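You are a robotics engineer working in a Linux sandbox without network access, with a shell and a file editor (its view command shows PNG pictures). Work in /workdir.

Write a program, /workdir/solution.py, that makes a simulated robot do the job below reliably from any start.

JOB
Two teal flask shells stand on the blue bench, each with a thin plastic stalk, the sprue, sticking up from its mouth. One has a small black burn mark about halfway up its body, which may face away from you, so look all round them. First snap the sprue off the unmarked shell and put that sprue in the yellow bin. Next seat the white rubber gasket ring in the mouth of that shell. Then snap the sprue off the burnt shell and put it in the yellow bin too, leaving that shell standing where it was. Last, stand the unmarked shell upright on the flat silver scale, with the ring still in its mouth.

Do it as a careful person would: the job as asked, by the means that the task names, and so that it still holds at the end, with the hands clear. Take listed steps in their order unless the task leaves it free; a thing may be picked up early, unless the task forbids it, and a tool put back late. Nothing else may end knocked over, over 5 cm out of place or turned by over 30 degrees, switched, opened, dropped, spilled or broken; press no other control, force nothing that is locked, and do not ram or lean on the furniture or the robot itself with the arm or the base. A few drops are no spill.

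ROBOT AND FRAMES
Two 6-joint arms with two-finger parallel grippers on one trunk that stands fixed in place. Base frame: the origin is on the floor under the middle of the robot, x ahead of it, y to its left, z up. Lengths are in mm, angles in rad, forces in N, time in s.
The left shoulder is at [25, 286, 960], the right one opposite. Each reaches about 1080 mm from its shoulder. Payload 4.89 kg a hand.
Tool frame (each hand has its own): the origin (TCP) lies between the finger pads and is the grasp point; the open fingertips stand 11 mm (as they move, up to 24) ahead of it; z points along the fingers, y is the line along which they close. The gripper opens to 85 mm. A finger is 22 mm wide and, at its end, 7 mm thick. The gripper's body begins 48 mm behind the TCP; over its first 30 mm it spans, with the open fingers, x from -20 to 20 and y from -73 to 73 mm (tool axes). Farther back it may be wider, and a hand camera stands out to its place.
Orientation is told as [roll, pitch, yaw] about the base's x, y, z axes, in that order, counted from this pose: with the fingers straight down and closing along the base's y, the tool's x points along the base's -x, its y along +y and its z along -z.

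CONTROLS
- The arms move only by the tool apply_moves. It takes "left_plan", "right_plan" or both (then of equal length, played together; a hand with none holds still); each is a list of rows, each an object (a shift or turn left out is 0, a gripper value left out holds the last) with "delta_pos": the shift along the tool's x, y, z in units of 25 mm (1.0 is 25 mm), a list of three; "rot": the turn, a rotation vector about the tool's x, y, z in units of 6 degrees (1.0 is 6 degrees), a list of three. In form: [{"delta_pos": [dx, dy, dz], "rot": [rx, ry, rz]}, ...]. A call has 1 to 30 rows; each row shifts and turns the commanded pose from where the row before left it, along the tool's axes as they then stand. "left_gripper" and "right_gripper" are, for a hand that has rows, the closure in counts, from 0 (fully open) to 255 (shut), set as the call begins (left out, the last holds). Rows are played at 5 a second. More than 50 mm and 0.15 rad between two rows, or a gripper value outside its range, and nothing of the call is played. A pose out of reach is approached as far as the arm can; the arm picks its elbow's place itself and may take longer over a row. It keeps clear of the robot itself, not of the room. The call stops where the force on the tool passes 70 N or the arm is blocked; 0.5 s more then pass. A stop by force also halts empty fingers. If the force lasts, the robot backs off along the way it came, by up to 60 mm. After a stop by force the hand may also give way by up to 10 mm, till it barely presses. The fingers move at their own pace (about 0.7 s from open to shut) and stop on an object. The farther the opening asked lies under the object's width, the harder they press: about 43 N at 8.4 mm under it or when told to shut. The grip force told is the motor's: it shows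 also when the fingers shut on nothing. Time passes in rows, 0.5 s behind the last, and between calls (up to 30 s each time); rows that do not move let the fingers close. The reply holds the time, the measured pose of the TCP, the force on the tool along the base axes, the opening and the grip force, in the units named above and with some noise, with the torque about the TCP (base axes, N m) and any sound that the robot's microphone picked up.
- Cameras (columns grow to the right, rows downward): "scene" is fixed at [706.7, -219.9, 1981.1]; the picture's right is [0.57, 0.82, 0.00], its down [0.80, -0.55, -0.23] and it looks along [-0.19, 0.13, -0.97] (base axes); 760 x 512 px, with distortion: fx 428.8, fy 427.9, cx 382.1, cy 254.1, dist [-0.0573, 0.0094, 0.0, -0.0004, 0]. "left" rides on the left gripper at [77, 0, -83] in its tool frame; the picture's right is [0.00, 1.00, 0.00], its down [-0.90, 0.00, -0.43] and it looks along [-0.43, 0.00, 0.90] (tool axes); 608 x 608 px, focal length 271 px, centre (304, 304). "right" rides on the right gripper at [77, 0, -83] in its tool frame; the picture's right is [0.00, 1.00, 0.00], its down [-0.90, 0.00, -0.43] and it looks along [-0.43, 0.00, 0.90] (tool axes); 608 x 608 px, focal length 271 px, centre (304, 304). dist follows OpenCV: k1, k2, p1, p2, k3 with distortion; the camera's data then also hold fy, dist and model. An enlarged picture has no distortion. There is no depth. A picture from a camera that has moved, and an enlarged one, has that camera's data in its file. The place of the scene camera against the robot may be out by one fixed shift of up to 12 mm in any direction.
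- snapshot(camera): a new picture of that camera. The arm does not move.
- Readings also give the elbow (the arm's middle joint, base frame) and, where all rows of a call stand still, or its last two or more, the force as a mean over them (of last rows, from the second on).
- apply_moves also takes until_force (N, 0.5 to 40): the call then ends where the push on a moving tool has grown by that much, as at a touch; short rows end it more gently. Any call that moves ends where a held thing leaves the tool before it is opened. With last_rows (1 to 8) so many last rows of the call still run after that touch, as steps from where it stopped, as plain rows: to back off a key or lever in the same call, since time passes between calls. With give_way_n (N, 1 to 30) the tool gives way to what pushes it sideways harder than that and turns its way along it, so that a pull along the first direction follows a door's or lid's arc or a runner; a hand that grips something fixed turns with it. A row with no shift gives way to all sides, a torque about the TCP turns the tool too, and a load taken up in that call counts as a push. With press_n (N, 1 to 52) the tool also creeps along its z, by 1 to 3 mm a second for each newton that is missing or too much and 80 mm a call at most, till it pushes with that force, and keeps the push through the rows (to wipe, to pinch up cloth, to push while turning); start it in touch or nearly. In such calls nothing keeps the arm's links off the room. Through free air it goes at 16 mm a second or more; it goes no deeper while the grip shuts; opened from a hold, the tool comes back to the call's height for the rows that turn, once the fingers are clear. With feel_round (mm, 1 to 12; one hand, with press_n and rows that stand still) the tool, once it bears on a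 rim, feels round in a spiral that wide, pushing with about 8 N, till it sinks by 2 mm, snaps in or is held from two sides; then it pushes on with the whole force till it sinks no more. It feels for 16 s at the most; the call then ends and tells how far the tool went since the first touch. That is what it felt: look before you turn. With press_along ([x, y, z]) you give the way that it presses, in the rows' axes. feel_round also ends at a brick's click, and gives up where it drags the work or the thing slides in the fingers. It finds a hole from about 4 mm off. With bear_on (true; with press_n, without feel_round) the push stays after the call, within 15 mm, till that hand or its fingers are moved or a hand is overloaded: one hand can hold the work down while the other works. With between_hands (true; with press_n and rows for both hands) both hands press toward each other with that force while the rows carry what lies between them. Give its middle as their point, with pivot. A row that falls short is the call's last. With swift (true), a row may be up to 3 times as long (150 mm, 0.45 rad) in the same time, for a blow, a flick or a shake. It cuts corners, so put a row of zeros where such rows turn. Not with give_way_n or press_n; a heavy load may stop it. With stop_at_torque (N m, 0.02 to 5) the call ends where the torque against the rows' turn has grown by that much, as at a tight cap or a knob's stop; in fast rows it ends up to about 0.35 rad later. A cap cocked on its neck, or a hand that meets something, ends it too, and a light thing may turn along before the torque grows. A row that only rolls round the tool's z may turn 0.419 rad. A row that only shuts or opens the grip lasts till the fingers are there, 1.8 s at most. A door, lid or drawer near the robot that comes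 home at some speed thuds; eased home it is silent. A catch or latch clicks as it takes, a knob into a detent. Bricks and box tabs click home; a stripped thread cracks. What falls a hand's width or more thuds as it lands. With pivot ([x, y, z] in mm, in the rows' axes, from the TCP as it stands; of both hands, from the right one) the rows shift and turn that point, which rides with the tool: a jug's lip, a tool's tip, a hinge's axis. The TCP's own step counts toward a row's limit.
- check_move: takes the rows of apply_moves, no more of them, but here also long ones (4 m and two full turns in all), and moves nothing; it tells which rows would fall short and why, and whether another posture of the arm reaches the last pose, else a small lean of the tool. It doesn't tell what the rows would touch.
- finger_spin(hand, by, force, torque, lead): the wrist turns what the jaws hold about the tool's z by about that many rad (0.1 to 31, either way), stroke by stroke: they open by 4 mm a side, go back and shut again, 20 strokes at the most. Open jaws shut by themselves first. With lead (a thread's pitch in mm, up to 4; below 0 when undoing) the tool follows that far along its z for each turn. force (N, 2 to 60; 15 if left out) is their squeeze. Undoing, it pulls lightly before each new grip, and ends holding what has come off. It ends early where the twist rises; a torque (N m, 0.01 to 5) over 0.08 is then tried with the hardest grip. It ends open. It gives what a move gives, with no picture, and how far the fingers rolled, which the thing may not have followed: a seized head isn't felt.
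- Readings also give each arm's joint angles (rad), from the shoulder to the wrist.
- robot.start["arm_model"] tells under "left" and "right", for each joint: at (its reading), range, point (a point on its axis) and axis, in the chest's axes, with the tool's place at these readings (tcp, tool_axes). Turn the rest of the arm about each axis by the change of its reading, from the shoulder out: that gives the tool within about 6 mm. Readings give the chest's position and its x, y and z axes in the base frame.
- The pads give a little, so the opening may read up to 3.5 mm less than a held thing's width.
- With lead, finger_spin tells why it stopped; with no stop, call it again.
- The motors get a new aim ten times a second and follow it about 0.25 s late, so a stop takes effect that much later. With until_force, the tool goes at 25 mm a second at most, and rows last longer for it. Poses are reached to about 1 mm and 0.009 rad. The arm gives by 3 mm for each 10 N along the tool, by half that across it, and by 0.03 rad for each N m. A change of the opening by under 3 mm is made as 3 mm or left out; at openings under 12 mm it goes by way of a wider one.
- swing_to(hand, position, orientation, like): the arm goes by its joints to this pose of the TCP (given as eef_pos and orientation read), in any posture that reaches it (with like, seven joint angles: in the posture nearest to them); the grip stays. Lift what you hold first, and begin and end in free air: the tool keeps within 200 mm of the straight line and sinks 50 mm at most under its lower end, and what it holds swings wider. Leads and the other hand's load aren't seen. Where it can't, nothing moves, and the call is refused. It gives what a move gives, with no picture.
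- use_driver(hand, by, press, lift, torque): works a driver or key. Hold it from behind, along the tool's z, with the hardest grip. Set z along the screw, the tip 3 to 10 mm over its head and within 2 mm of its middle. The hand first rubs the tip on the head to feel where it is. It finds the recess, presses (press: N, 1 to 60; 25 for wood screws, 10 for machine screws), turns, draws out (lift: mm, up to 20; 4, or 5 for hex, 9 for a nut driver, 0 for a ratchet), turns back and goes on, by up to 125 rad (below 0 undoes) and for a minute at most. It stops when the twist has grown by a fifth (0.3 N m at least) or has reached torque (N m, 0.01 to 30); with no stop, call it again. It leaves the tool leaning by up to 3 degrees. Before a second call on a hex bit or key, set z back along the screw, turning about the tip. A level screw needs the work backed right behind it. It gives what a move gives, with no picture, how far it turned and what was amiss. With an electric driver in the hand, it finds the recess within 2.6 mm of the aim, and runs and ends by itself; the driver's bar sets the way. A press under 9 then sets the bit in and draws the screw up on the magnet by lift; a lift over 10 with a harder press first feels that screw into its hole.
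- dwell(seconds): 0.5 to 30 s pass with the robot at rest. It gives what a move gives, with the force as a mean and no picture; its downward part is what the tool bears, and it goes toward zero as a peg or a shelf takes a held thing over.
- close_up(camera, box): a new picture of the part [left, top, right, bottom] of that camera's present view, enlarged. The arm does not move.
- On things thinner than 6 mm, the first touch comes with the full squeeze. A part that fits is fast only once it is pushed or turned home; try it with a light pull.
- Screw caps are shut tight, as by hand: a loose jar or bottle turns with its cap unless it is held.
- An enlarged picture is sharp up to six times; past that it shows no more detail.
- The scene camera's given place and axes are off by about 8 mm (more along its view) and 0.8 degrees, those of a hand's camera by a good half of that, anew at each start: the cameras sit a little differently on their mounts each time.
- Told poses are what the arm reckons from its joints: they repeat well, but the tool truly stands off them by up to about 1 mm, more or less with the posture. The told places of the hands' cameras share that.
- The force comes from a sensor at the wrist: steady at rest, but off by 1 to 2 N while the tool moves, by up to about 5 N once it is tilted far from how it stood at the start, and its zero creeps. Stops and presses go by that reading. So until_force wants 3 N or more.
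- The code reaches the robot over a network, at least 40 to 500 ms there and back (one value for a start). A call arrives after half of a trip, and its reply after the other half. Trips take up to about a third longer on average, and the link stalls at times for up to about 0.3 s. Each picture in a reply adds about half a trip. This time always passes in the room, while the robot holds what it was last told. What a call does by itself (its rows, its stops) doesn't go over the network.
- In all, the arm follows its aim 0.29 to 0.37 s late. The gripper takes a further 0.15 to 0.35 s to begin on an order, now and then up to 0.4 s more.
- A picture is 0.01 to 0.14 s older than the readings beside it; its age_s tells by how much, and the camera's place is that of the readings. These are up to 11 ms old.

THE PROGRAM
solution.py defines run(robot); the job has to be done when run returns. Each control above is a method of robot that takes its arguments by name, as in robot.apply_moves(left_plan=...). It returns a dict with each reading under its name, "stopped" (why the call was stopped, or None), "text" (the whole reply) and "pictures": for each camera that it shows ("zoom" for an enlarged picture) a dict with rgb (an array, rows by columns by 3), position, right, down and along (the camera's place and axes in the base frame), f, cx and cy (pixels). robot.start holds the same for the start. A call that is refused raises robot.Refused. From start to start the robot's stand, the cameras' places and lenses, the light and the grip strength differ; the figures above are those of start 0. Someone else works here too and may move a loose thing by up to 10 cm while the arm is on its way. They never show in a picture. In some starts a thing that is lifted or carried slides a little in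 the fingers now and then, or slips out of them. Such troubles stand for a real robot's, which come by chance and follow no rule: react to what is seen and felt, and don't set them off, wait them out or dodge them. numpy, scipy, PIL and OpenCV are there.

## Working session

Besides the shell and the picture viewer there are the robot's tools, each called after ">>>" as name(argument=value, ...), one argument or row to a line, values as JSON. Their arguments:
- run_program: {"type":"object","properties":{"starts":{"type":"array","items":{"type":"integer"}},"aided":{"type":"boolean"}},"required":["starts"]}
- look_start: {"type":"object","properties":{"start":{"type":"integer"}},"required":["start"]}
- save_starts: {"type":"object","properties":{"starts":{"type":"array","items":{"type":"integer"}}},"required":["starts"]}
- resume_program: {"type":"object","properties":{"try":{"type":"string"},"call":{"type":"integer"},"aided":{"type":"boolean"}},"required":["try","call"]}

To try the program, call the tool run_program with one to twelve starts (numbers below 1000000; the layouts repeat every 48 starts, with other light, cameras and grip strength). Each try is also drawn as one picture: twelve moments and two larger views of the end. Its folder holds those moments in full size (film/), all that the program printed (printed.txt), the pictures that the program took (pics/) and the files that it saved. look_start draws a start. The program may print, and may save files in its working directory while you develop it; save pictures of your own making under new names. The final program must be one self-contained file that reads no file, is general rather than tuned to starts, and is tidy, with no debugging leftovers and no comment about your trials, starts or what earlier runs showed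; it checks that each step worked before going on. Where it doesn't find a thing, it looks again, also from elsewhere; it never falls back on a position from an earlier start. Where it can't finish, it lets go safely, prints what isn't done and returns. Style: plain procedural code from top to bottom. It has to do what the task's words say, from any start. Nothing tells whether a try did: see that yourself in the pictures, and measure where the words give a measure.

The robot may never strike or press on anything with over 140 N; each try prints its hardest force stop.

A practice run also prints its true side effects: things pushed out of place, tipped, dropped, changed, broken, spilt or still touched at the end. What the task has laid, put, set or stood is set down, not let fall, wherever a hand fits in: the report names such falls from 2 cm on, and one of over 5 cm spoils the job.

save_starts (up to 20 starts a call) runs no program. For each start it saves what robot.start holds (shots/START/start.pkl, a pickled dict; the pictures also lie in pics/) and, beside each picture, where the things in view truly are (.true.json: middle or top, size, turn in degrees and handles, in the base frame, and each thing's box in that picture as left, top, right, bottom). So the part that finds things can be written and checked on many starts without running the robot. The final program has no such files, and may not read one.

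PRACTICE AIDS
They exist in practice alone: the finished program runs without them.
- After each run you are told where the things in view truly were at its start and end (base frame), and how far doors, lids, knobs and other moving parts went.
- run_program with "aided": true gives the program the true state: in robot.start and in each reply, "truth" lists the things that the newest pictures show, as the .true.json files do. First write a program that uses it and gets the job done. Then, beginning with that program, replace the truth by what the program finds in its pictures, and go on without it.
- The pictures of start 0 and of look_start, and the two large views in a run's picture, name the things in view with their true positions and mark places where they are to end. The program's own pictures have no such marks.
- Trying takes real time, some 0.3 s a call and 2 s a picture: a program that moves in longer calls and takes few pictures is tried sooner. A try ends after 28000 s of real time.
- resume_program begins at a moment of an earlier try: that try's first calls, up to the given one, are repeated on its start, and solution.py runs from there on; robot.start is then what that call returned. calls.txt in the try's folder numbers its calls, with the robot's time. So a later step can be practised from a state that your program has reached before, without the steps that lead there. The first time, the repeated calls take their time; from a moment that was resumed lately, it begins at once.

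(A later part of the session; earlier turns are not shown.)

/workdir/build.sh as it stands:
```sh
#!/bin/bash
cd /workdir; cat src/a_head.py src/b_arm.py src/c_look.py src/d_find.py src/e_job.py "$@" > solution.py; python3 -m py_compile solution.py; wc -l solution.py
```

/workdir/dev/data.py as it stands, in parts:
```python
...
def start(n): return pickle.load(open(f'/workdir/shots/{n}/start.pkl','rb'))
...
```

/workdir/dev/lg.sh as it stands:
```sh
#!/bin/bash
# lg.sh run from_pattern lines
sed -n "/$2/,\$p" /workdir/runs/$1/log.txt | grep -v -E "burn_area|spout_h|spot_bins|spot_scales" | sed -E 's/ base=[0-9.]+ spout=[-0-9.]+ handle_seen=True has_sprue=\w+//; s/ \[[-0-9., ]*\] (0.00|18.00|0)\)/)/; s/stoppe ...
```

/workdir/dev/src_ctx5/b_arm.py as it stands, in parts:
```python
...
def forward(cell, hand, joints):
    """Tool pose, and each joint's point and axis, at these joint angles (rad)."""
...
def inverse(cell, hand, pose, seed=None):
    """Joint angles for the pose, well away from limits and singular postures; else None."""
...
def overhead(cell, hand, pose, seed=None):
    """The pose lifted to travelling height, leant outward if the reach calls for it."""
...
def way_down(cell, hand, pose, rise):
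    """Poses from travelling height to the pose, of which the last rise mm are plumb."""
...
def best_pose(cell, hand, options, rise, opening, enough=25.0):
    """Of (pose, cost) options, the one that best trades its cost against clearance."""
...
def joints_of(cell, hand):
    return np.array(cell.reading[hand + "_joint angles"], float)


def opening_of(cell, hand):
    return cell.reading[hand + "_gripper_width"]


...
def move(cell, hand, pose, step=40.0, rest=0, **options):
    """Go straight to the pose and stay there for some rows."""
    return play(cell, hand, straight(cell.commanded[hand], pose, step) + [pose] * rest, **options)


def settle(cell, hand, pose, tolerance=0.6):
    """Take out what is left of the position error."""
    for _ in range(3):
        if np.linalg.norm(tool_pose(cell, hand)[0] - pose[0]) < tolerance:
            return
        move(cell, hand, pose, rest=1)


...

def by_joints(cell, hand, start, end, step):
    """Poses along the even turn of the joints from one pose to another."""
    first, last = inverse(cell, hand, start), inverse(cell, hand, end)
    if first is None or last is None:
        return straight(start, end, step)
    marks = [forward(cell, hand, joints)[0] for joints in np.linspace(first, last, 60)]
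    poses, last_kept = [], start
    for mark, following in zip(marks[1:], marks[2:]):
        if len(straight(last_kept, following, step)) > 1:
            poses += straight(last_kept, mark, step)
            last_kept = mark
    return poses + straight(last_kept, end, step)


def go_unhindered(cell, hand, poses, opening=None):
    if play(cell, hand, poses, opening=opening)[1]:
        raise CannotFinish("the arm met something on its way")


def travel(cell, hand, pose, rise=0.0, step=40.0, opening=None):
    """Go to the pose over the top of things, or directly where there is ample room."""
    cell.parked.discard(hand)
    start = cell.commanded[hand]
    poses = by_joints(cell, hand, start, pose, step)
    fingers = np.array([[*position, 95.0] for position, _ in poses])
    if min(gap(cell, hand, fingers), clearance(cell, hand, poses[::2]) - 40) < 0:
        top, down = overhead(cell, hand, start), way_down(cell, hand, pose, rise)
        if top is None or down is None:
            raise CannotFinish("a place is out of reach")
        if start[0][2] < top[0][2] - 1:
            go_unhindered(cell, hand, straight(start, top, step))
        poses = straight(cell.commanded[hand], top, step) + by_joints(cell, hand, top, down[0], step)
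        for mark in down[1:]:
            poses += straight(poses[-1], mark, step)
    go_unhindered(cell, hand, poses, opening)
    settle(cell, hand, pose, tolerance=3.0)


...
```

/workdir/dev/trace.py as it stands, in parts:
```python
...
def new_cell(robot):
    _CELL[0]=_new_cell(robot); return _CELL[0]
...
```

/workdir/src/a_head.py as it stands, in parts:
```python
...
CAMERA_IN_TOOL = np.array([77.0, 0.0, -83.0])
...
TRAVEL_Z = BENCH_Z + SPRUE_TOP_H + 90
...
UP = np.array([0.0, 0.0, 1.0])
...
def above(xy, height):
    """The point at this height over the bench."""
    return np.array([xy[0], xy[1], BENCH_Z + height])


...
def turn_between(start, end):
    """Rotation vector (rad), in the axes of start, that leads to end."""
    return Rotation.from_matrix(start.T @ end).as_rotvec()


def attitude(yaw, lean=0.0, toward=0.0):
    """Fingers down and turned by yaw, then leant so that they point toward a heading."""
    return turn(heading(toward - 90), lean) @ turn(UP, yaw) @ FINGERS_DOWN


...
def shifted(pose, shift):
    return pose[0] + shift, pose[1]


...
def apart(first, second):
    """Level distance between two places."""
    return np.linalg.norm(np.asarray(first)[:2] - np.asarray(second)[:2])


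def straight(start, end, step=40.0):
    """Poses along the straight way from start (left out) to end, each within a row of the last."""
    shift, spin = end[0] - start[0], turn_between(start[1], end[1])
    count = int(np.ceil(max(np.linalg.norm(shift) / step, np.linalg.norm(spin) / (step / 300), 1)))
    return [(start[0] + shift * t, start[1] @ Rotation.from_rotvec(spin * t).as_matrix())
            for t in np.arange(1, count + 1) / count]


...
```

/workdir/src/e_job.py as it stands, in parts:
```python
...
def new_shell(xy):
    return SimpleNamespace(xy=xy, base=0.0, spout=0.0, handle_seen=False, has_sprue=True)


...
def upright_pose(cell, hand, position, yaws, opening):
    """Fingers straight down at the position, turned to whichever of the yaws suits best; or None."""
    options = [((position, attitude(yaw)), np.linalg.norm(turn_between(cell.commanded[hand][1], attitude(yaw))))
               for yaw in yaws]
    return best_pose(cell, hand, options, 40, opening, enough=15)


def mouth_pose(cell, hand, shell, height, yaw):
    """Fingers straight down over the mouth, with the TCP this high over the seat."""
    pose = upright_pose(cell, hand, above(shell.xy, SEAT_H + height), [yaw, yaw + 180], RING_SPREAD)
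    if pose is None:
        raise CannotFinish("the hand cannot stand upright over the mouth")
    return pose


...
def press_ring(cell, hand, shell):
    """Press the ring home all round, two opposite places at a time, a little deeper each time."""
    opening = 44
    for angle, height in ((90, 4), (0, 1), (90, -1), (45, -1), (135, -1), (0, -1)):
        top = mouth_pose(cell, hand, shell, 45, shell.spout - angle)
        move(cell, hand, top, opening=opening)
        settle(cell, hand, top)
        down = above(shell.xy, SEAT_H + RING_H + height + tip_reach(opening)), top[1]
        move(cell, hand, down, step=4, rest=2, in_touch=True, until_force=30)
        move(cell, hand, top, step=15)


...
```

>>> run_program(
  starts=[43,44,45,46,47,48],
)

```text
start 43: the program ran to its end; ended at 294 s after 148 calls; force stops 0; side effects: none; picture: runs/051_start43/film.png
truly, at the start (base frame, mm): untrimmed flask shell middle [635.0, 126.0, 903.0], turned -90.0 degrees; sprue middle [635.0, 150.0, 1102.0], turned -90.0 degrees; sample bin middle [630.0, -100.0, 782.0], turned 0.0 degrees; gasket ring middle [700.0, 350.0, 723.0]; shell top [635.0, 150.0, 1067.0], turned -90.0 degrees; flask shell with a black burn mark middle [635.0, -374.0, 903.0], turned -90.0 degrees; sprue middle [635.0, -350.0, 1102.0], turned -90.0 degrees; bench scale middle [890.0, -240.0, 729.0], turned -90.0 degrees
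truly, at the end (base frame, mm): untrimmed flask shell middle [636.0, 126.0, 903.0], turned -90.0 degrees; sprue middle [600.0, -118.0, 727.0], turned 174.0 degrees; sample bin middle [630.0, -100.0, 782.0], turned 0.0 degrees; gasket ring middle [636.0, 150.0, 1071.0]; shell top [636.0, 150.0, 1067.0], turned -90.0 degrees; flask shell with a black burn mark middle [635.0, -374.0, 903.0], turned -90.0 degrees; sprue middle [635.0, -350.0, 1102.0], turned -90.0 degrees; bench scale middle [890.0, -240.0, 729.0], turned -90.0 degrees
truly, parts that move: power switch of the foil press turns from 0 (shut) to 90 (open) degrees: 90 at the start, 90 to 90 on the way, 90 at the end; air valve of the foil press turns from 90 (shut) to 0 (open) degrees: 0 at the start, 0 to 0 on the way, 0 at the end; bench scale tare button slides from 0 (shut) to 2 (open) mm: -0 at the start, -0 to -0 on the way, -0 at the end; stamp button of the foil press slides from 0 (shut) to 6 (open) mm: -0 at the start, -0 to -0 on the way, -0 at the end; dwell switch of the foil press turns from 0 (shut) to 90 (open) degrees: 0 at the start, 0 to 0 on the way, 0 at the end; stop button of the foil press slides from 0 (shut) to 6 (open) mm: -0 at the start, -0 to -0 on the way, -0 at the end; heat switch of the foil press turns from 0 (shut) to 90 (open) degrees: 90 at the start, 90 to 90 on the way, 90 at the end
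Stopped because a place is out of reach: the ring is not seated; the burnt shell's sprue is not in the bin; the unmarked shell is not on the scale.
The left hand could not be drawn back.
t 294.2 {'snap_sprue': 1, 'carry_shell': 0, 'find_bin': 2, 'find': 11}

start 44: the program ran to its end; ended at 427 s after 221 calls; force stops 0; side effects: none; picture: runs/051_start44/film.png
truly, at the start (base frame, mm): untrimmed flask shell middle [635.0, 176.0, 903.0], turned -90.0 degrees; sprue middle [635.0, 200.0, 1102.0], turned -90.0 degrees; sample bin middle [630.0, -50.0, 782.0], turned 0.0 degrees; gasket ring middle [700.0, 400.0, 723.0]; shell top [635.0, 200.0, 1067.0], turned -90.0 degrees; flask shell with a black burn mark middle [635.0, -324.0, 903.0], turned -90.0 degrees; sprue middle [635.0, -300.0, 1102.0], turned -90.0 degrees; bench scale middle [890.0, -190.0, 729.0], turned -90.0 degrees
truly, at the end (base frame, mm): untrimmed flask shell middle [888.0, -215.0, 921.0], turned -90.0 degrees; sprue middle [603.0, -69.0, 727.0], turned 180.0 degrees; sample bin middle [630.0, -50.0, 782.0], turned 0.0 degrees; gasket ring middle [888.0, -191.0, 1089.0]; shell top [888.0, -191.0, 1085.0], turned -90.0 degrees; flask shell with a black burn mark middle [636.0, -324.0, 903.0], turned -90.0 degrees; sprue middle [612.0, -49.0, 733.0], turned 113.0 degrees; bench scale middle [890.0, -190.0, 729.0], turned -90.0 degrees
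truly, parts that move: power switch of the foil press turns from 0 (shut) to 90 (open) degrees: 90 at the start, 90 to 90 on the way, 90 at the end; air valve of the foil press turns from 90 (shut) to 0 (open) degrees: 0 at the start, 0 to 0 on the way, 0 at the end; bench scale tare button slides from 0 (shut) to 2 (open) mm: -0 at the start, -0 to -0 on the way, -0 at the end; stamp button of the foil press slides from 0 (shut) to 6 (open) mm: -0 at the start, -0 to -0 on the way, -0 at the end; dwell switch of the foil press turns from 0 (shut) to 90 (open) degrees: 0 at the start, 0 to 0 on the way, 0 at the end; stop button of the foil press slides from 0 (shut) to 6 (open) mm: -0 at the start, -0 to -0 on the way, -0 at the end; heat switch of the foil press turns from 0 (shut) to 90 (open) degrees: 90 at the start, 90 to 90 on the way, 90 at the end
The job is done.
t 427.0 {}

start 45: the program ran to its end; ended at 468 s after 227 calls; force stops 0; side effects: none; picture: runs/051_start45/film.png
truly, at the start (base frame, mm): untrimmed flask shell middle [635.0, 226.0, 903.0], turned -90.0 degrees; sprue middle [635.0, 250.0, 1102.0], turned -90.0 degrees; sample bin middle [630.0, 0.0, 782.0], turned 0.0 degrees; gasket ring middle [700.0, 450.0, 723.0]; shell top [635.0, 250.0, 1067.0], turned -90.0 degrees; flask shell with a black burn mark middle [635.0, -274.0, 903.0], turned -90.0 degrees; sprue middle [635.0, -250.0, 1102.0], turned -90.0 degrees; bench scale middle [890.0, -140.0, 729.0], turned -90.0 degrees
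truly, at the end (base frame, mm): untrimmed flask shell middle [880.0, -163.0, 921.0], turned -120.0 degrees; sprue middle [610.0, -22.0, 727.0], turned -175.0 degrees; sample bin middle [630.0, 0.0, 782.0], turned 0.0 degrees; gasket ring middle [892.0, -142.0, 1090.0]; shell top [892.0, -142.0, 1085.0], turned -120.0 degrees; flask shell with a black burn mark middle [635.0, -274.0, 903.0], turned -90.0 degrees; sprue middle [601.0, 9.0, 735.0], turned 116.0 degrees; bench scale middle [890.0, -140.0, 729.0], turned -90.0 degrees
truly, parts that move: power switch of the foil press turns from 0 (shut) to 90 (open) degrees: 90 at the start, 90 to 90 on the way, 90 at the end; air valve of the foil press turns from 90 (shut) to 0 (open) degrees: 0 at the start, 0 to 0 on the way, 0 at the end; bench scale tare button slides from 0 (shut) to 2 (open) mm: -0 at the start, -0 to -0 on the way, -0 at the end; stamp button of the foil press slides from 0 (shut) to 6 (open) mm: -0 at the start, -0 to -0 on the way, -0 at the end; dwell switch of the foil press turns from 0 (shut) to 90 (open) degrees: 0 at the start, 0 to 0 on the way, 0 at the end; stop button of the foil press slides from 0 (shut) to 6 (open) mm: -0 at the start, -0 to -0 on the way, -0 at the end; heat switch of the foil press turns from 0 (shut) to 90 (open) degrees: 90 at the start, 90 to 90 on the way, 90 at the end; heated die of the foil press slides from 0 (shut) to 56 (open) mm: -0 at the start, -0 to -0 on the way, -0 at the end
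The job is done.
t 467.8 {}

start 46: the program ran to its end; ended at 295 s after 154 calls; force stops 0; side effects: none; picture: runs/051_start46/film.png
truly, at the start (base frame, mm): untrimmed flask shell middle [635.0, 126.0, 903.0], turned -90.0 degrees; sprue middle [635.0, 150.0, 1102.0], turned -90.0 degrees; sample bin middle [630.0, -100.0, 782.0], turned 0.0 degrees; gasket ring middle [700.0, 350.0, 723.0]; shell top [635.0, 150.0, 1067.0], turned -90.0 degrees; flask shell with a black burn mark middle [635.0, -374.0, 903.0], turned -90.0 degrees; sprue middle [635.0, -350.0, 1102.0], turned -90.0 degrees; bench scale middle [890.0, -240.0, 729.0], turned -90.0 degrees
truly, at the end (base frame, mm): untrimmed flask shell middle [635.0, 126.0, 903.0], turned -90.0 degrees; sprue middle [602.0, -118.0, 727.0], turned -179.0 degrees; sample bin middle [630.0, -100.0, 782.0], turned 0.0 degrees; gasket ring middle [635.0, 150.0, 1071.0]; shell top [635.0, 150.0, 1067.0], turned -90.0 degrees; flask shell with a black burn mark middle [635.0, -374.0, 903.0], turned -90.0 degrees; sprue middle [635.0, -350.0, 1102.0], turned -90.0 degrees; bench scale middle [890.0, -240.0, 729.0], turned -90.0 degrees
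truly, parts that move: power switch of the foil press turns from 0 (shut) to 90 (open) degrees: 90 at the start, 90 to 90 on the way, 90 at the end; air valve of the foil press turns from 90 (shut) to 0 (open) degrees: 0 at the start, 0 to 0 on the way, 0 at the end; bench scale tare button slides from 0 (shut) to 2 (open) mm: -0 at the start, -0 to -0 on the way, -0 at the end; stamp button of the foil press slides from 0 (shut) to 6 (open) mm: -0 at the start, -0 to -0 on the way, -0 at the end; dwell switch of the foil press turns from 0 (shut) to 90 (open) degrees: 0 at the start, 0 to 0 on the way, 0 at the end; stop button of the foil press slides from 0 (shut) to 6 (open) mm: -0 at the start, -0 to -0 on the way, -0 at the end; heat switch of the foil press turns from 0 (shut) to 90 (open) degrees: 90 at the start, 90 to 90 on the way, 90 at the end
Stopped because a place is out of reach: the ring is not seated; the burnt shell's sprue is not in the bin; the unmarked shell is not on the scale.
The left hand could not be drawn back.
t 295.2 {'snap_sprue': 1, 'carry_shell': 0, 'find_bin': 2, 'find': 11}

start 47: the program ran to its end; ended at 481 s after 222 calls; force stops 0; side effects: none; picture: runs/051_start47/film.png
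truly, at the start (base frame, mm): untrimmed flask shell middle [635.0, 126.0, 903.0], turned -90.0 degrees; sprue middle [635.0, 150.0, 1102.0], turned -90.0 degrees; sample bin middle [630.0, -100.0, 782.0], turned 0.0 degrees; gasket ring middle [700.0, 350.0, 723.0]; shell top [635.0, 150.0, 1067.0], turned -90.0 degrees; flask shell with a black burn mark middle [635.0, -374.0, 903.0], turned -90.0 degrees; sprue middle [635.0, -350.0, 1102.0], turned -90.0 degrees; bench scale middle [890.0, -240.0, 729.0], turned -90.0 degrees
truly, at the end (base frame, mm): untrimmed flask shell middle [884.0, -263.0, 921.0], turned -105.0 degrees; sprue middle [599.0, -116.0, 727.0], turned 175.0 degrees; sample bin middle [630.0, -100.0, 782.0], turned 0.0 degrees; gasket ring middle [890.0, -240.0, 1089.0]; shell top [890.0, -240.0, 1085.0], turned -105.0 degrees; flask shell with a black burn mark middle [634.0, -374.0, 903.0], turned -90.0 degrees; sprue middle [601.0, -71.0, 727.0], turned 80.0 degrees; bench scale middle [890.0, -240.0, 729.0], turned -90.0 degrees
truly, parts that move: power switch of the foil press turns from 0 (shut) to 90 (open) degrees: 90 at the start, 90 to 90 on the way, 90 at the end; air valve of the foil press turns from 90 (shut) to 0 (open) degrees: 0 at the start, 0 to 0 on the way, 0 at the end; bench scale tare button slides from 0 (shut) to 2 (open) mm: -0 at the start, -0 to -0 on the way, -0 at the end; stamp button of the foil press slides from 0 (shut) to 6 (open) mm: -0 at the start, -0 to -0 on the way, -0 at the end; dwell switch of the foil press turns from 0 (shut) to 90 (open) degrees: 0 at the start, 0 to 0 on the way, 0 at the end; stop button of the foil press slides from 0 (shut) to 6 (open) mm: -0 at the start, -0 to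 -0 on the way, -0 at the end; heat switch of the foil press turns from 0 (shut) to 90 (open) degrees: 90 at the start, 90 to 90 on the way, 90 at the end
The job is done.
t 480.7 {}

start 48: the program ran to its end; ended at 447 s after 212 calls; force stops 0; side effects: none; picture: runs/051_start48/film.png
truly, at the start (base frame, mm): untrimmed flask shell middle [585.0, 126.0, 903.0], turned -90.0 degrees; sprue middle [585.0, 150.0, 1102.0], turned -90.0 degrees; sample bin middle [580.0, -100.0, 782.0], turned 0.0 degrees; gasket ring middle [650.0, 350.0, 723.0]; shell top [585.0, 150.0, 1067.0], turned -90.0 degrees; flask shell with a black burn mark middle [585.0, -374.0, 903.0], turned -90.0 degrees; sprue middle [585.0, -350.0, 1102.0], turned -90.0 degrees; bench scale middle [840.0, -240.0, 729.0], turned -90.0 degrees
truly, at the end (base frame, mm): untrimmed flask shell middle [840.0, -264.0, 921.0], turned -90.0 degrees; sprue middle [546.0, -124.0, 727.0], turned 172.0 degrees; sample bin middle [580.0, -100.0, 782.0], turned 0.0 degrees; gasket ring middle [840.0, -240.0, 1089.0]; shell top [840.0, -240.0, 1085.0], turned -90.0 degrees; flask shell with a black burn mark middle [585.0, -374.0, 903.0], turned -90.0 degrees; sprue middle [551.0, -81.0, 732.0], turned 130.0 degrees; bench scale middle [840.0, -240.0, 729.0], turned -90.0 degrees
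truly, parts that move: power switch of the foil press turns from 0 (shut) to 90 (open) degrees: 90 at the start, 90 to 90 on the way, 90 at the end; air valve of the foil press turns from 90 (shut) to 0 (open) degrees: 0 at the start, 0 to 0 on the way, 0 at the end; bench scale tare button slides from 0 (shut) to 2 (open) mm: -0 at the start, -0 to -0 on the way, -0 at the end; stamp button of the foil press slides from 0 (shut) to 6 (open) mm: -0 at the start, -0 to -0 on the way, -0 at the end; dwell switch of the foil press turns from 0 (shut) to 90 (open) degrees: 0 at the start, 0 to 0 on the way, 0 at the end; stop button of the foil press slides from 0 (shut) to 6 (open) mm: -0 at the start, -0 to -0 on the way, -0 at the end; heat switch of the foil press turns from 0 (shut) to 90 (open) degrees: 90 at the start, 90 to 90 on the way, 90 at the end
The job is done.
t 447.0 {}
```

```bash
cd /workdir && for s in 43 46; do tail -9 runs/051_start$s/log.txt | cut -c1-170; tail -8 runs/051_start$s/calls.txt | cut -c1-260; echo; done; ls runs/051_start43
```

```text
 249.9 c133 !! ['left hand out of reach, approached as far as the arm can: row 1 (row 1: joint 6 at its end (1 is at the shoulder); short by 1.0 mm and 0.122 rad)']
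 250.8 c134 !! ['left hand out of reach, approached as far as the arm can: row 1 (row 1: joint 6 at its end (1 is at the shoulder); short by 1.0 mm and 0.122 rad)']
 251.7 c135 !! ['left hand out of reach, approached as far as the arm can: row 1 (row 1: joint 6 at its end (1 is at the shoulder); short by 1.0 mm and 0.122 rad)']
 265.2 c139 !! ['left hand out of reach, approached as far as the arm can: row 1 (row 1: joint 6 at its end (1 is at the shoulder); short by 4.0 mm and 0.122 rad)']
 266.1 c140 !! ['left hand out of reach, approached as far as the arm can: row 1 (row 1: joint 6 at its end (1 is at the shoulder); short by 4.0 mm and 0.14 rad)']
 267.0 c141 !! ['left hand out of reach, approached as far as the arm can: row 1 (row 1: joint 6 at its end (1 is at the shoulder); short by 4.0 mm and 0.14 rad)']
 267.9 c142 !! ['left hand out of reach, approached as far as the arm can: row 1 (row 1: joint 6 at its end (1 is at the shoulder); short by 5.0 mm and 0.14 rad)']
 293.3 c147 press_ring(left {xy=[636.3, 149.6] base=0.00 spout=90.00 handle_seen=True has_sprue=False}) -> None
 293.3 c147 find RAISED CannotFinish('a place is out of reach')
141 267.9 s apply_moves
142 268.9 s apply_moves
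143 275.6 s apply_moves
144 282.3 s apply_moves
145 289.0 s apply_moves
146 292.1 s apply_moves
147 293.3 s apply_moves
148 294.2 s apply_moves

 251.2 c139 !! ['left hand out of reach, approached as far as the arm can: row 1 (row 1: joint 6 at its end (1 is at the shoulder); short by 1.0 mm and 0.122 rad)']
 252.1 c140 !! ['left hand out of reach, approached as far as the arm can: row 1 (row 1: joint 6 at its end (1 is at the shoulder); short by 1.0 mm and 0.122 rad)']
 253.0 c141 !! ['left hand out of reach, approached as far as the arm can: row 1 (row 1: joint 6 at its end (1 is at the shoulder); short by 1.0 mm and 0.122 rad)']
 266.3 c145 !! ['left hand out of reach, approached as far as the arm can: row 1 (row 1: joint 6 at its end (1 is at the shoulder); short by 4.0 mm and 0.122 rad)']
 267.2 c146 !! ['left hand out of reach, approached as far as the arm can: row 1 (row 1: joint 6 at its end (1 is at the shoulder); short by 4.0 mm and 0.14 rad)']
 268.1 c147 !! ['left hand out of reach, approached as far as the arm can: row 1 (row 1: joint 6 at its end (1 is at the shoulder); short by 4.0 mm and 0.14 rad)']
 269.0 c148 !! ['left hand out of reach, approached as far as the arm can: row 1 (row 1: joint 6 at its end (1 is at the shoulder); short by 5.0 mm and 0.14 rad)']
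 294.2 c153 press_ring(left {xy=[635.6, 149.3] base=0.00 spout=90.00 handle_seen=True has_sprue=False}) -> None
 294.2 c153 find RAISED CannotFinish('a place is out of reach')
147 269.0 s apply_moves
148 269.9 s apply_moves
149 276.7 s apply_moves
150 283.4 s apply_moves
151 290.1 s apply_moves
152 293.2 s apply_moves
153 294.2 s apply_moves
154 295.2 s apply_moves

calls.txt
film
film.png
log.txt
pics
printed.txt
solution.py
```

View /workdir/runs/051_start43/film.png

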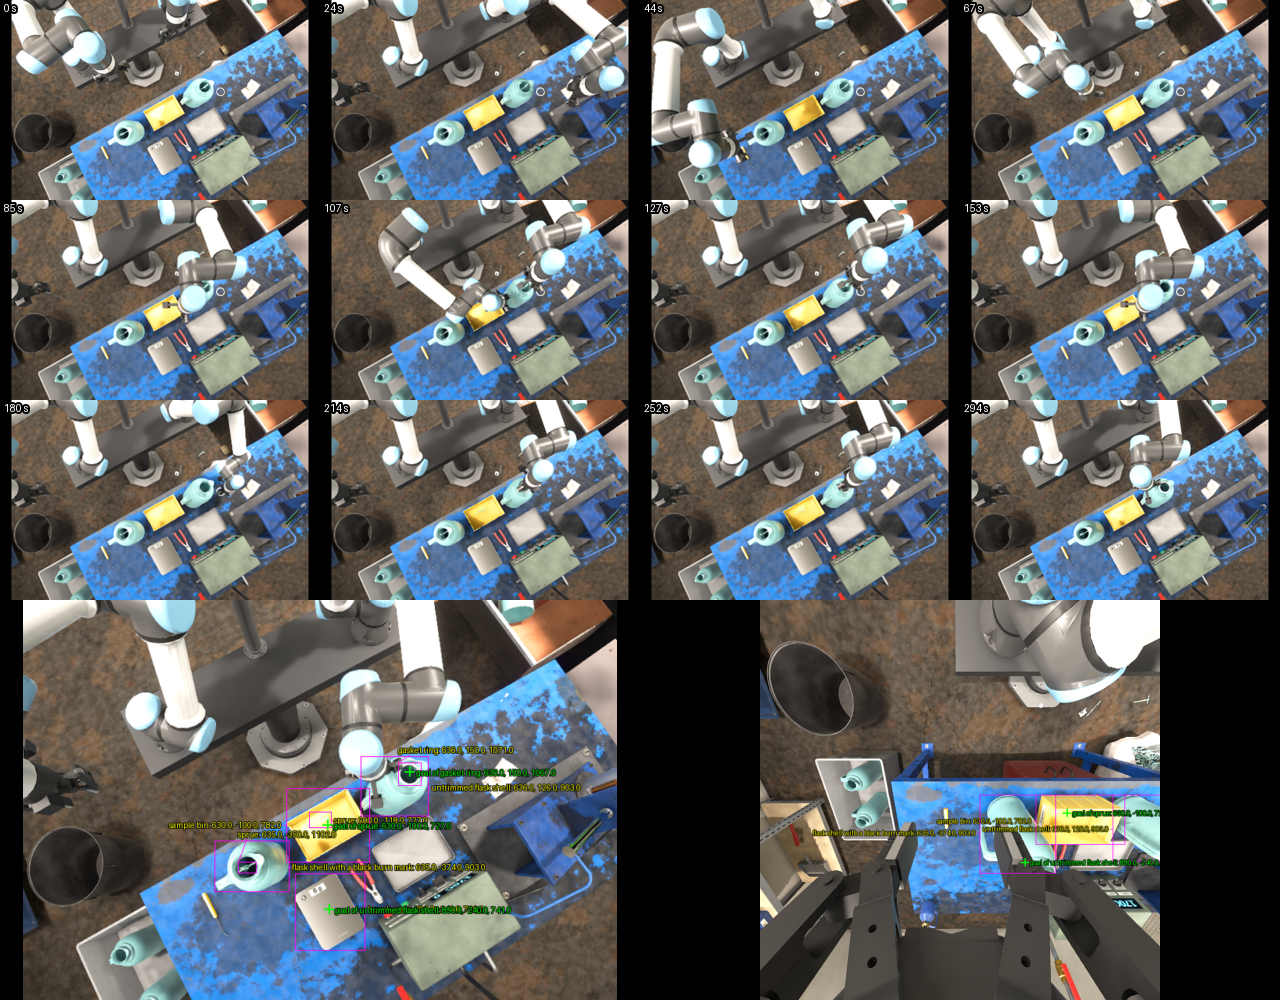

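```bash
cd /workdir && dev/lg.sh 051_start43 "lay_ring" 16 200; grep -l "out of reach" runs/0[2-5]*/log.txt; python3 - <<'E'
exec(open('/workdir/dev/data.py').read())
st=start(43); print(st['arm_model']['left']['range'],st['arm_model']['right']['range'])
cell=new_cell(SimpleNamespace(start=st))
for xy in ((635,150),(585,150),(635,250),(585,200)):
    print(xy,[(y,(lambda j: None if j is None else round(j[6],2))(inverse(cell,'left',(above(xy,392),attitude(y))))) for y in range(-180,180,45)])
E
```

```text
 217.3 c112 lay_ring(left {xy=[636.4, 149.7]}) -> None
 221.2 c115 find(left shell 555.00 [636.4, 149.7] 347.00) -> {xy=[637.0, 149.3] yaw=0 score=0.67}
 221.2 c116 measure_mouth(left) -> {xy=[636.3, 149.6] radius=25.46 dark=0.27}
 221.2 c116 gasket_fit({xy=[636.3, 149.6] radius=25.46 dark=0.27}) -> {cover=1.00 xy=[636.5, 149.4] radius=30.71 misfit=0.18}
 221.2 c116 across_bore({xy=[636.3, 149.6] radius=25.46 dark=0.27}) -> None
 221.2 c116 gasket_fit({xy=[636.3, 149.6] radius=25.46 dark=0.27}) -> {cover=1.00 xy=[636.5, 149.4] radius=30.71 misfit=0.18}
 221.2 c116 is_seated({xy=[636.3, 149.6] radius=25.46 dark=0.27}) -> True
 247.6 c132 !! ['left hand out of reach, approached as far as the arm can: row 8 (row 8: joint 6 at its end (1 is at the shoulder); short by 1.0 mm and 0.105 rad)']
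 249.9 c133 !! ['left hand out of reach, approached as far as the arm can: row 1 (row 1: joint 6 at its end (1 is at the shoulder); short by 1.0 mm and 0.122 rad)']
 250.8 c134 !! ['left hand out of reach, approached as far as the arm can: row 1 (row 1: joint 6 at its end (1 is at the shoulder); short by 1.0 mm and 0.122 rad)']
 251.7 c135 !! ['left hand out of reach, approached as far as the arm can: row 1 (row 1: joint 6 at its end (1 is at the shoulder); short by 1.0 mm and 0.122 rad)']
 265.2 c139 !! ['left hand out of reach, approached as far as the arm can: row 1 (row 1: joint 6 at its end (1 is at the shoulder); short by 4.0 mm and 0.122 rad)']
 266.1 c140 !! ['left hand out of reach, approached as far as the arm can: row 1 (row 1: joint 6 at its end (1 is at the shoulder); short by 4.0 mm and 0.14 rad)']
 267.0 c141 !! ['left hand out of reach, approached as far as the arm can: row 1 (row 1: joint 6 at its end (1 is at the shoulder); short by 4.0 mm and 0.14 rad)']
 267.9 c142 !! ['left hand out of reach, approached as far as the arm can: row 1 (row 1: joint 6 at its end (1 is at the shoulder); short by 5.0 mm and 0.14 rad)']
 293.3 c147 press_ring(left {xy=[636.3, 149.6]}) -> None
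runs/021_start9/log.txt
runs/026_start19/log.txt
runs/027_start20/log.txt
runs/027_start21/log.txt
runs/027_start22/log.txt
runs/027_start23/log.txt
runs/028_start22/log.txt
runs/029_start25/log.txt
runs/030_start24/log.txt
runs/030_start29/log.txt
runs/030_start33/log.txt
runs/036_start37/log.txt
runs/051_start43/log.txt
runs/051_start46/log.txt
[[-2.96706, 2.96706], [-1.65806, 1.95477], [0.0, 0.0], [0.03491, 2.86234], [-1.15192, 4.76475], [-2.96706, 2.96706], [-3.05433, 3.05433]] [[-2.96706, 2.96706], [-1.65806, 1.95477], [0.0, 0.0], [0.03491, 2.86234], [-1.15192, 4.76475], [-2.96706, 2.96706], [-3.05433, 3.05433]]
(635, 150) [(-180, np.float64(-2.92)), (-135, np.float64(-2.13)), (-90, np.float64(-1.34)), (-45, np.float64(-0.56)), (0, np.float64(0.23)), (45, np.float64(1.01)), (90, np.float64(1.8)), (135, np.float64(2.58))]
(585, 150) [(-180, np.float64(-2.9)), (-135, np.float64(-2.11)), (-90, np.float64(-1.32)), (-45, np.float64(-0.54)), (0, np.float64(0.25)), (45, np.float64(1.03)), (90, np.float64(1.82)), (135, np.float64(2.6))]
(635, 250) [(-180, None), (-135, np.float64(-2.29)), (-90, np.float64(-1.51)), (-45, np.float64(-0.72)), (0, np.float64(0.06)), (45, np.float64(0.85)), (90, np.float64(1.63)), (135, np.float64(2.42))]
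(585, 200) [(-180, None), (-135, np.float64(-2.2)), (-90, np.float64(-1.41)), (-45, np.float64(-0.63)), (0, np.float64(0.16)), (45, np.float64(0.94)), (90, np.float64(1.73)), (135, np.float64(2.52))]
```

```bash
cd /workdir && for r in 030_start24 030_start29 030_start33 036_start37 026_start19; do grep -m1 -A1 -B1 "out of reach" runs/$r/log.txt | cut -c1-230; grep -c "out of reach" runs/$r/log.txt; done
```

```text
 218.3 c107 across_bore({xy=[632.7, 147.5] radius=27.08}) -> None
 218.3 c108 !! ['left hand out of reach, approached as far as the arm can: row 11 (row 11: joint 6 at its end (1 is at the shoulder); short by 9.0 mm and 0.122 rad)']
 222.1 c109 !! ['left hand out of reach, approached as far as the arm can: row 1 (row 1: joint 6 at its end (1 is at the shoulder); short by 7.0 mm and 0.087 rad)']
12
 316.4 c167    truth gasket ring [636.0, 151.0, 1076.0] None None
 319.6 c169 !! ['left hand out of reach, approached as far as the arm can: row 11 (row 11: joint 6 at its end (1 is at the shoulder); short by 1.0 mm and 0.122 rad)']
 322.7 c170 !! ['left hand out of reach, approached as far as the arm can: row 1 (row 1: joint 6 at its end (1 is at the shoulder); short by 2.0 mm and 0.105 rad)']
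8
 229.6 c105 across_bore({xy=[636.7, 145.7] radius=25.70}) -> None
 229.6 c106 !! ['left hand out of reach, approached as far as the arm can: row 11 (row 11: joint 6 at its end (1 is at the shoulder); short by 9.0 mm and 0.122 rad)']
 233.8 c107 !! ['left hand out of reach, approached as far as the arm can: row 1 (row 1: joint 6 at its end (1 is at the shoulder); short by 7.0 mm and 0.087 rad)']
12
 215.7 c120    truth gasket ring [635.0, 150.0, 1073.0] None None
 218.7 c122 !! ['left hand out of reach, approached as far as the arm can: row 11 (row 11: joint 6 at its end (1 is at the shoulder); short by 1.0 mm and 0.122 rad)']
 221.6 c123 !! ['left hand out of reach, approached as far as the arm can: row 1 (row 1: joint 6 at its end (1 is at the shoulder); short by 2.0 mm and 0.105 rad)']
8
 211.8 c110    truth gasket ring [636.0, 150.0, 1073.0] None None
 212.9 c111 !! ['left hand out of reach, approached as far as the arm can: row 11 (row 11: joint 6 at its end (1 is at the shoulder); short by 1.0 mm and 0.122 rad)']
 215.8 c112 !! ['left hand out of reach, approached as far as the arm can: row 1 (row 1: joint 6 at its end (1 is at the shoulder); short by 2.0 mm and 0.105 rad)']
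8
```

```bash
cd /workdir && python3 - <<'E'
def rep(s,a,b):
    assert s.count(a)==1,(a,s.count(a)); return s.replace(a,b)
s=open('src/b_arm.py').read()
s=rep(s,'''def by_joints(cell, hand, start, end, step):
    """Poses along the even turn of the joints from one pose to another."""
    first, last = inverse(cell, hand, start), inverse(cell, hand, end)
    if first is None or last is None:
        return straight(start, end, step)
    marks = [forward(cell, hand, joints)[0] for joints in np.linspace(first, last, 60)]
''','''def by_joints(cell, hand, start, end, step=40.0):
    """Poses along the even turn of the joints from one pose to another, which passes no joint's stop."""
    first, last = inverse(cell, hand, start), inverse(cell, hand, end)
    if last is None:
        return straight(start, end, step)
    first = joints_of(cell, hand) if first is None else first
    marks = [forward(cell, hand, joints)[0] for joints in np.linspace(first, last, 60)]
''')
s=rep(s,'''        top, down = overhead(cell, hand, start), way_down(cell, hand, pose, rise)
        if top is None or down is None:
''','''        top = overhead(cell, hand, start) or shifted(start, max(TRAVEL_Z - start[0][2], 0) * UP)
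        down = way_down(cell, hand, pose, rise)
        if down is None:
''')
s=rep(s,'''def opening_of(cell, hand):''','''def roll_to(cell, hand, pose):
    """How far (rad) the last joint has to turn to reach the pose; inf if it is out of reach."""
    joints = inverse(cell, hand, pose)
    return np.inf if joints is None else abs(joints[6] - joints_of(cell, hand)[6])


def opening_of(cell, hand):''')
open('src/b_arm.py','w').write(s)
s=open('src/e_job.py').read()
s=rep(s,'''    options = [((position, attitude(yaw)), np.linalg.norm(turn_between(cell.commanded[hand][1], attitude(yaw))))
               for yaw in yaws]
    return best_pose(cell, hand, options, 40, opening, enough=15)
''','''    poses = [(position, attitude(yaw)) for yaw in yaws]
    return best_pose(cell, hand, [(pose, roll_to(cell, hand, pose)) for pose in poses], 40, opening, enough=15)
''')
s=rep(s,'''        move(cell, hand, top, opening=opening)
        settle(cell, hand, top)
        down =''','''        go_unhindered(cell, hand, by_joints(cell, hand, cell.commanded[hand], top), opening)
        settle(cell, hand, top)
        down =''')
open('src/e_job.py','w').write(s)
E
./build.sh dev/trace.py; python3 - <<'E'
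exec(open('/workdir/dev/data.py').read()); exec(open('/workdir/src/e_job.py').read())
st=start(43); cell=new_cell(SimpleNamespace(start=st)); sh=new_shell(np.array([635.,150])); sh.spout=90; sh.has_sprue=False; cell.shells=[sh]
cell.standing['right']=cell.standing['right']+[0,-400,0,0]
for y0 in (165,-170,90,-90,0):
    R=attitude(y0); p=(above(sh.xy,555)-R@CAMERA_IN_TOOL,R); cell.reading=dict(st); j=inverse(cell,'left',p)
    if j is None: continue
    out=[]
    for angle in (90,0,90,45,135,0):
        cell.reading['left_joint angles']=j; cell.commanded['left']=p
        top=mouth_pose(cell,'left',sh,45,90-angle); way=by_joints(cell,'left',p,top); j=inverse(cell,'left',top); p=top
        out.append((round(j[6],2),len(way),round(min(w[0][2] for w in way)-top[0][2],1),round(apart(way[len(way)//2][0],top[0]),1)))
    print(y0,[tuple(map(float,o)) for o in out])
E
```

```text
1375 solution.py
-170 [(-2.92, 3.0, 0.0, 21.1), (-1.34, 12.0, -0.0, 0.0), (0.23, 12.0, -0.0, 0.1), (1.01, 6.0, -0.0, 0.2), (-0.56, 12.0, -0.0, 0.2), (-1.34, 6.0, -0.0, 0.1)]
90 [(0.23, 12.0, 0.0, 31.6), (-1.34, 12.0, -0.0, 0.1), (0.23, 12.0, -0.0, 0.1), (1.01, 6.0, -0.0, 0.2), (-0.56, 12.0, -0.0, 0.2), (-1.34, 6.0, -0.0, 0.1)]
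-90 [(0.23, 12.0, 0.0, 31.9), (-1.34, 12.0, -0.0, 0.1), (0.23, 12.0, -0.0, 0.1), (1.01, 6.0, -0.0, 0.2), (-0.56, 12.0, -0.0, 0.2), (-1.34, 6.0, -0.0, 0.1)]
0 [(0.23, 3.0, 0.0, 23.6), (-1.34, 12.0, -0.0, 0.1), (0.23, 12.0, -0.0, 0.1), (1.01, 6.0, -0.0, 0.2), (-0.56, 12.0, -0.0, 0.2), (-1.34, 6.0, -0.0, 0.1)]
```

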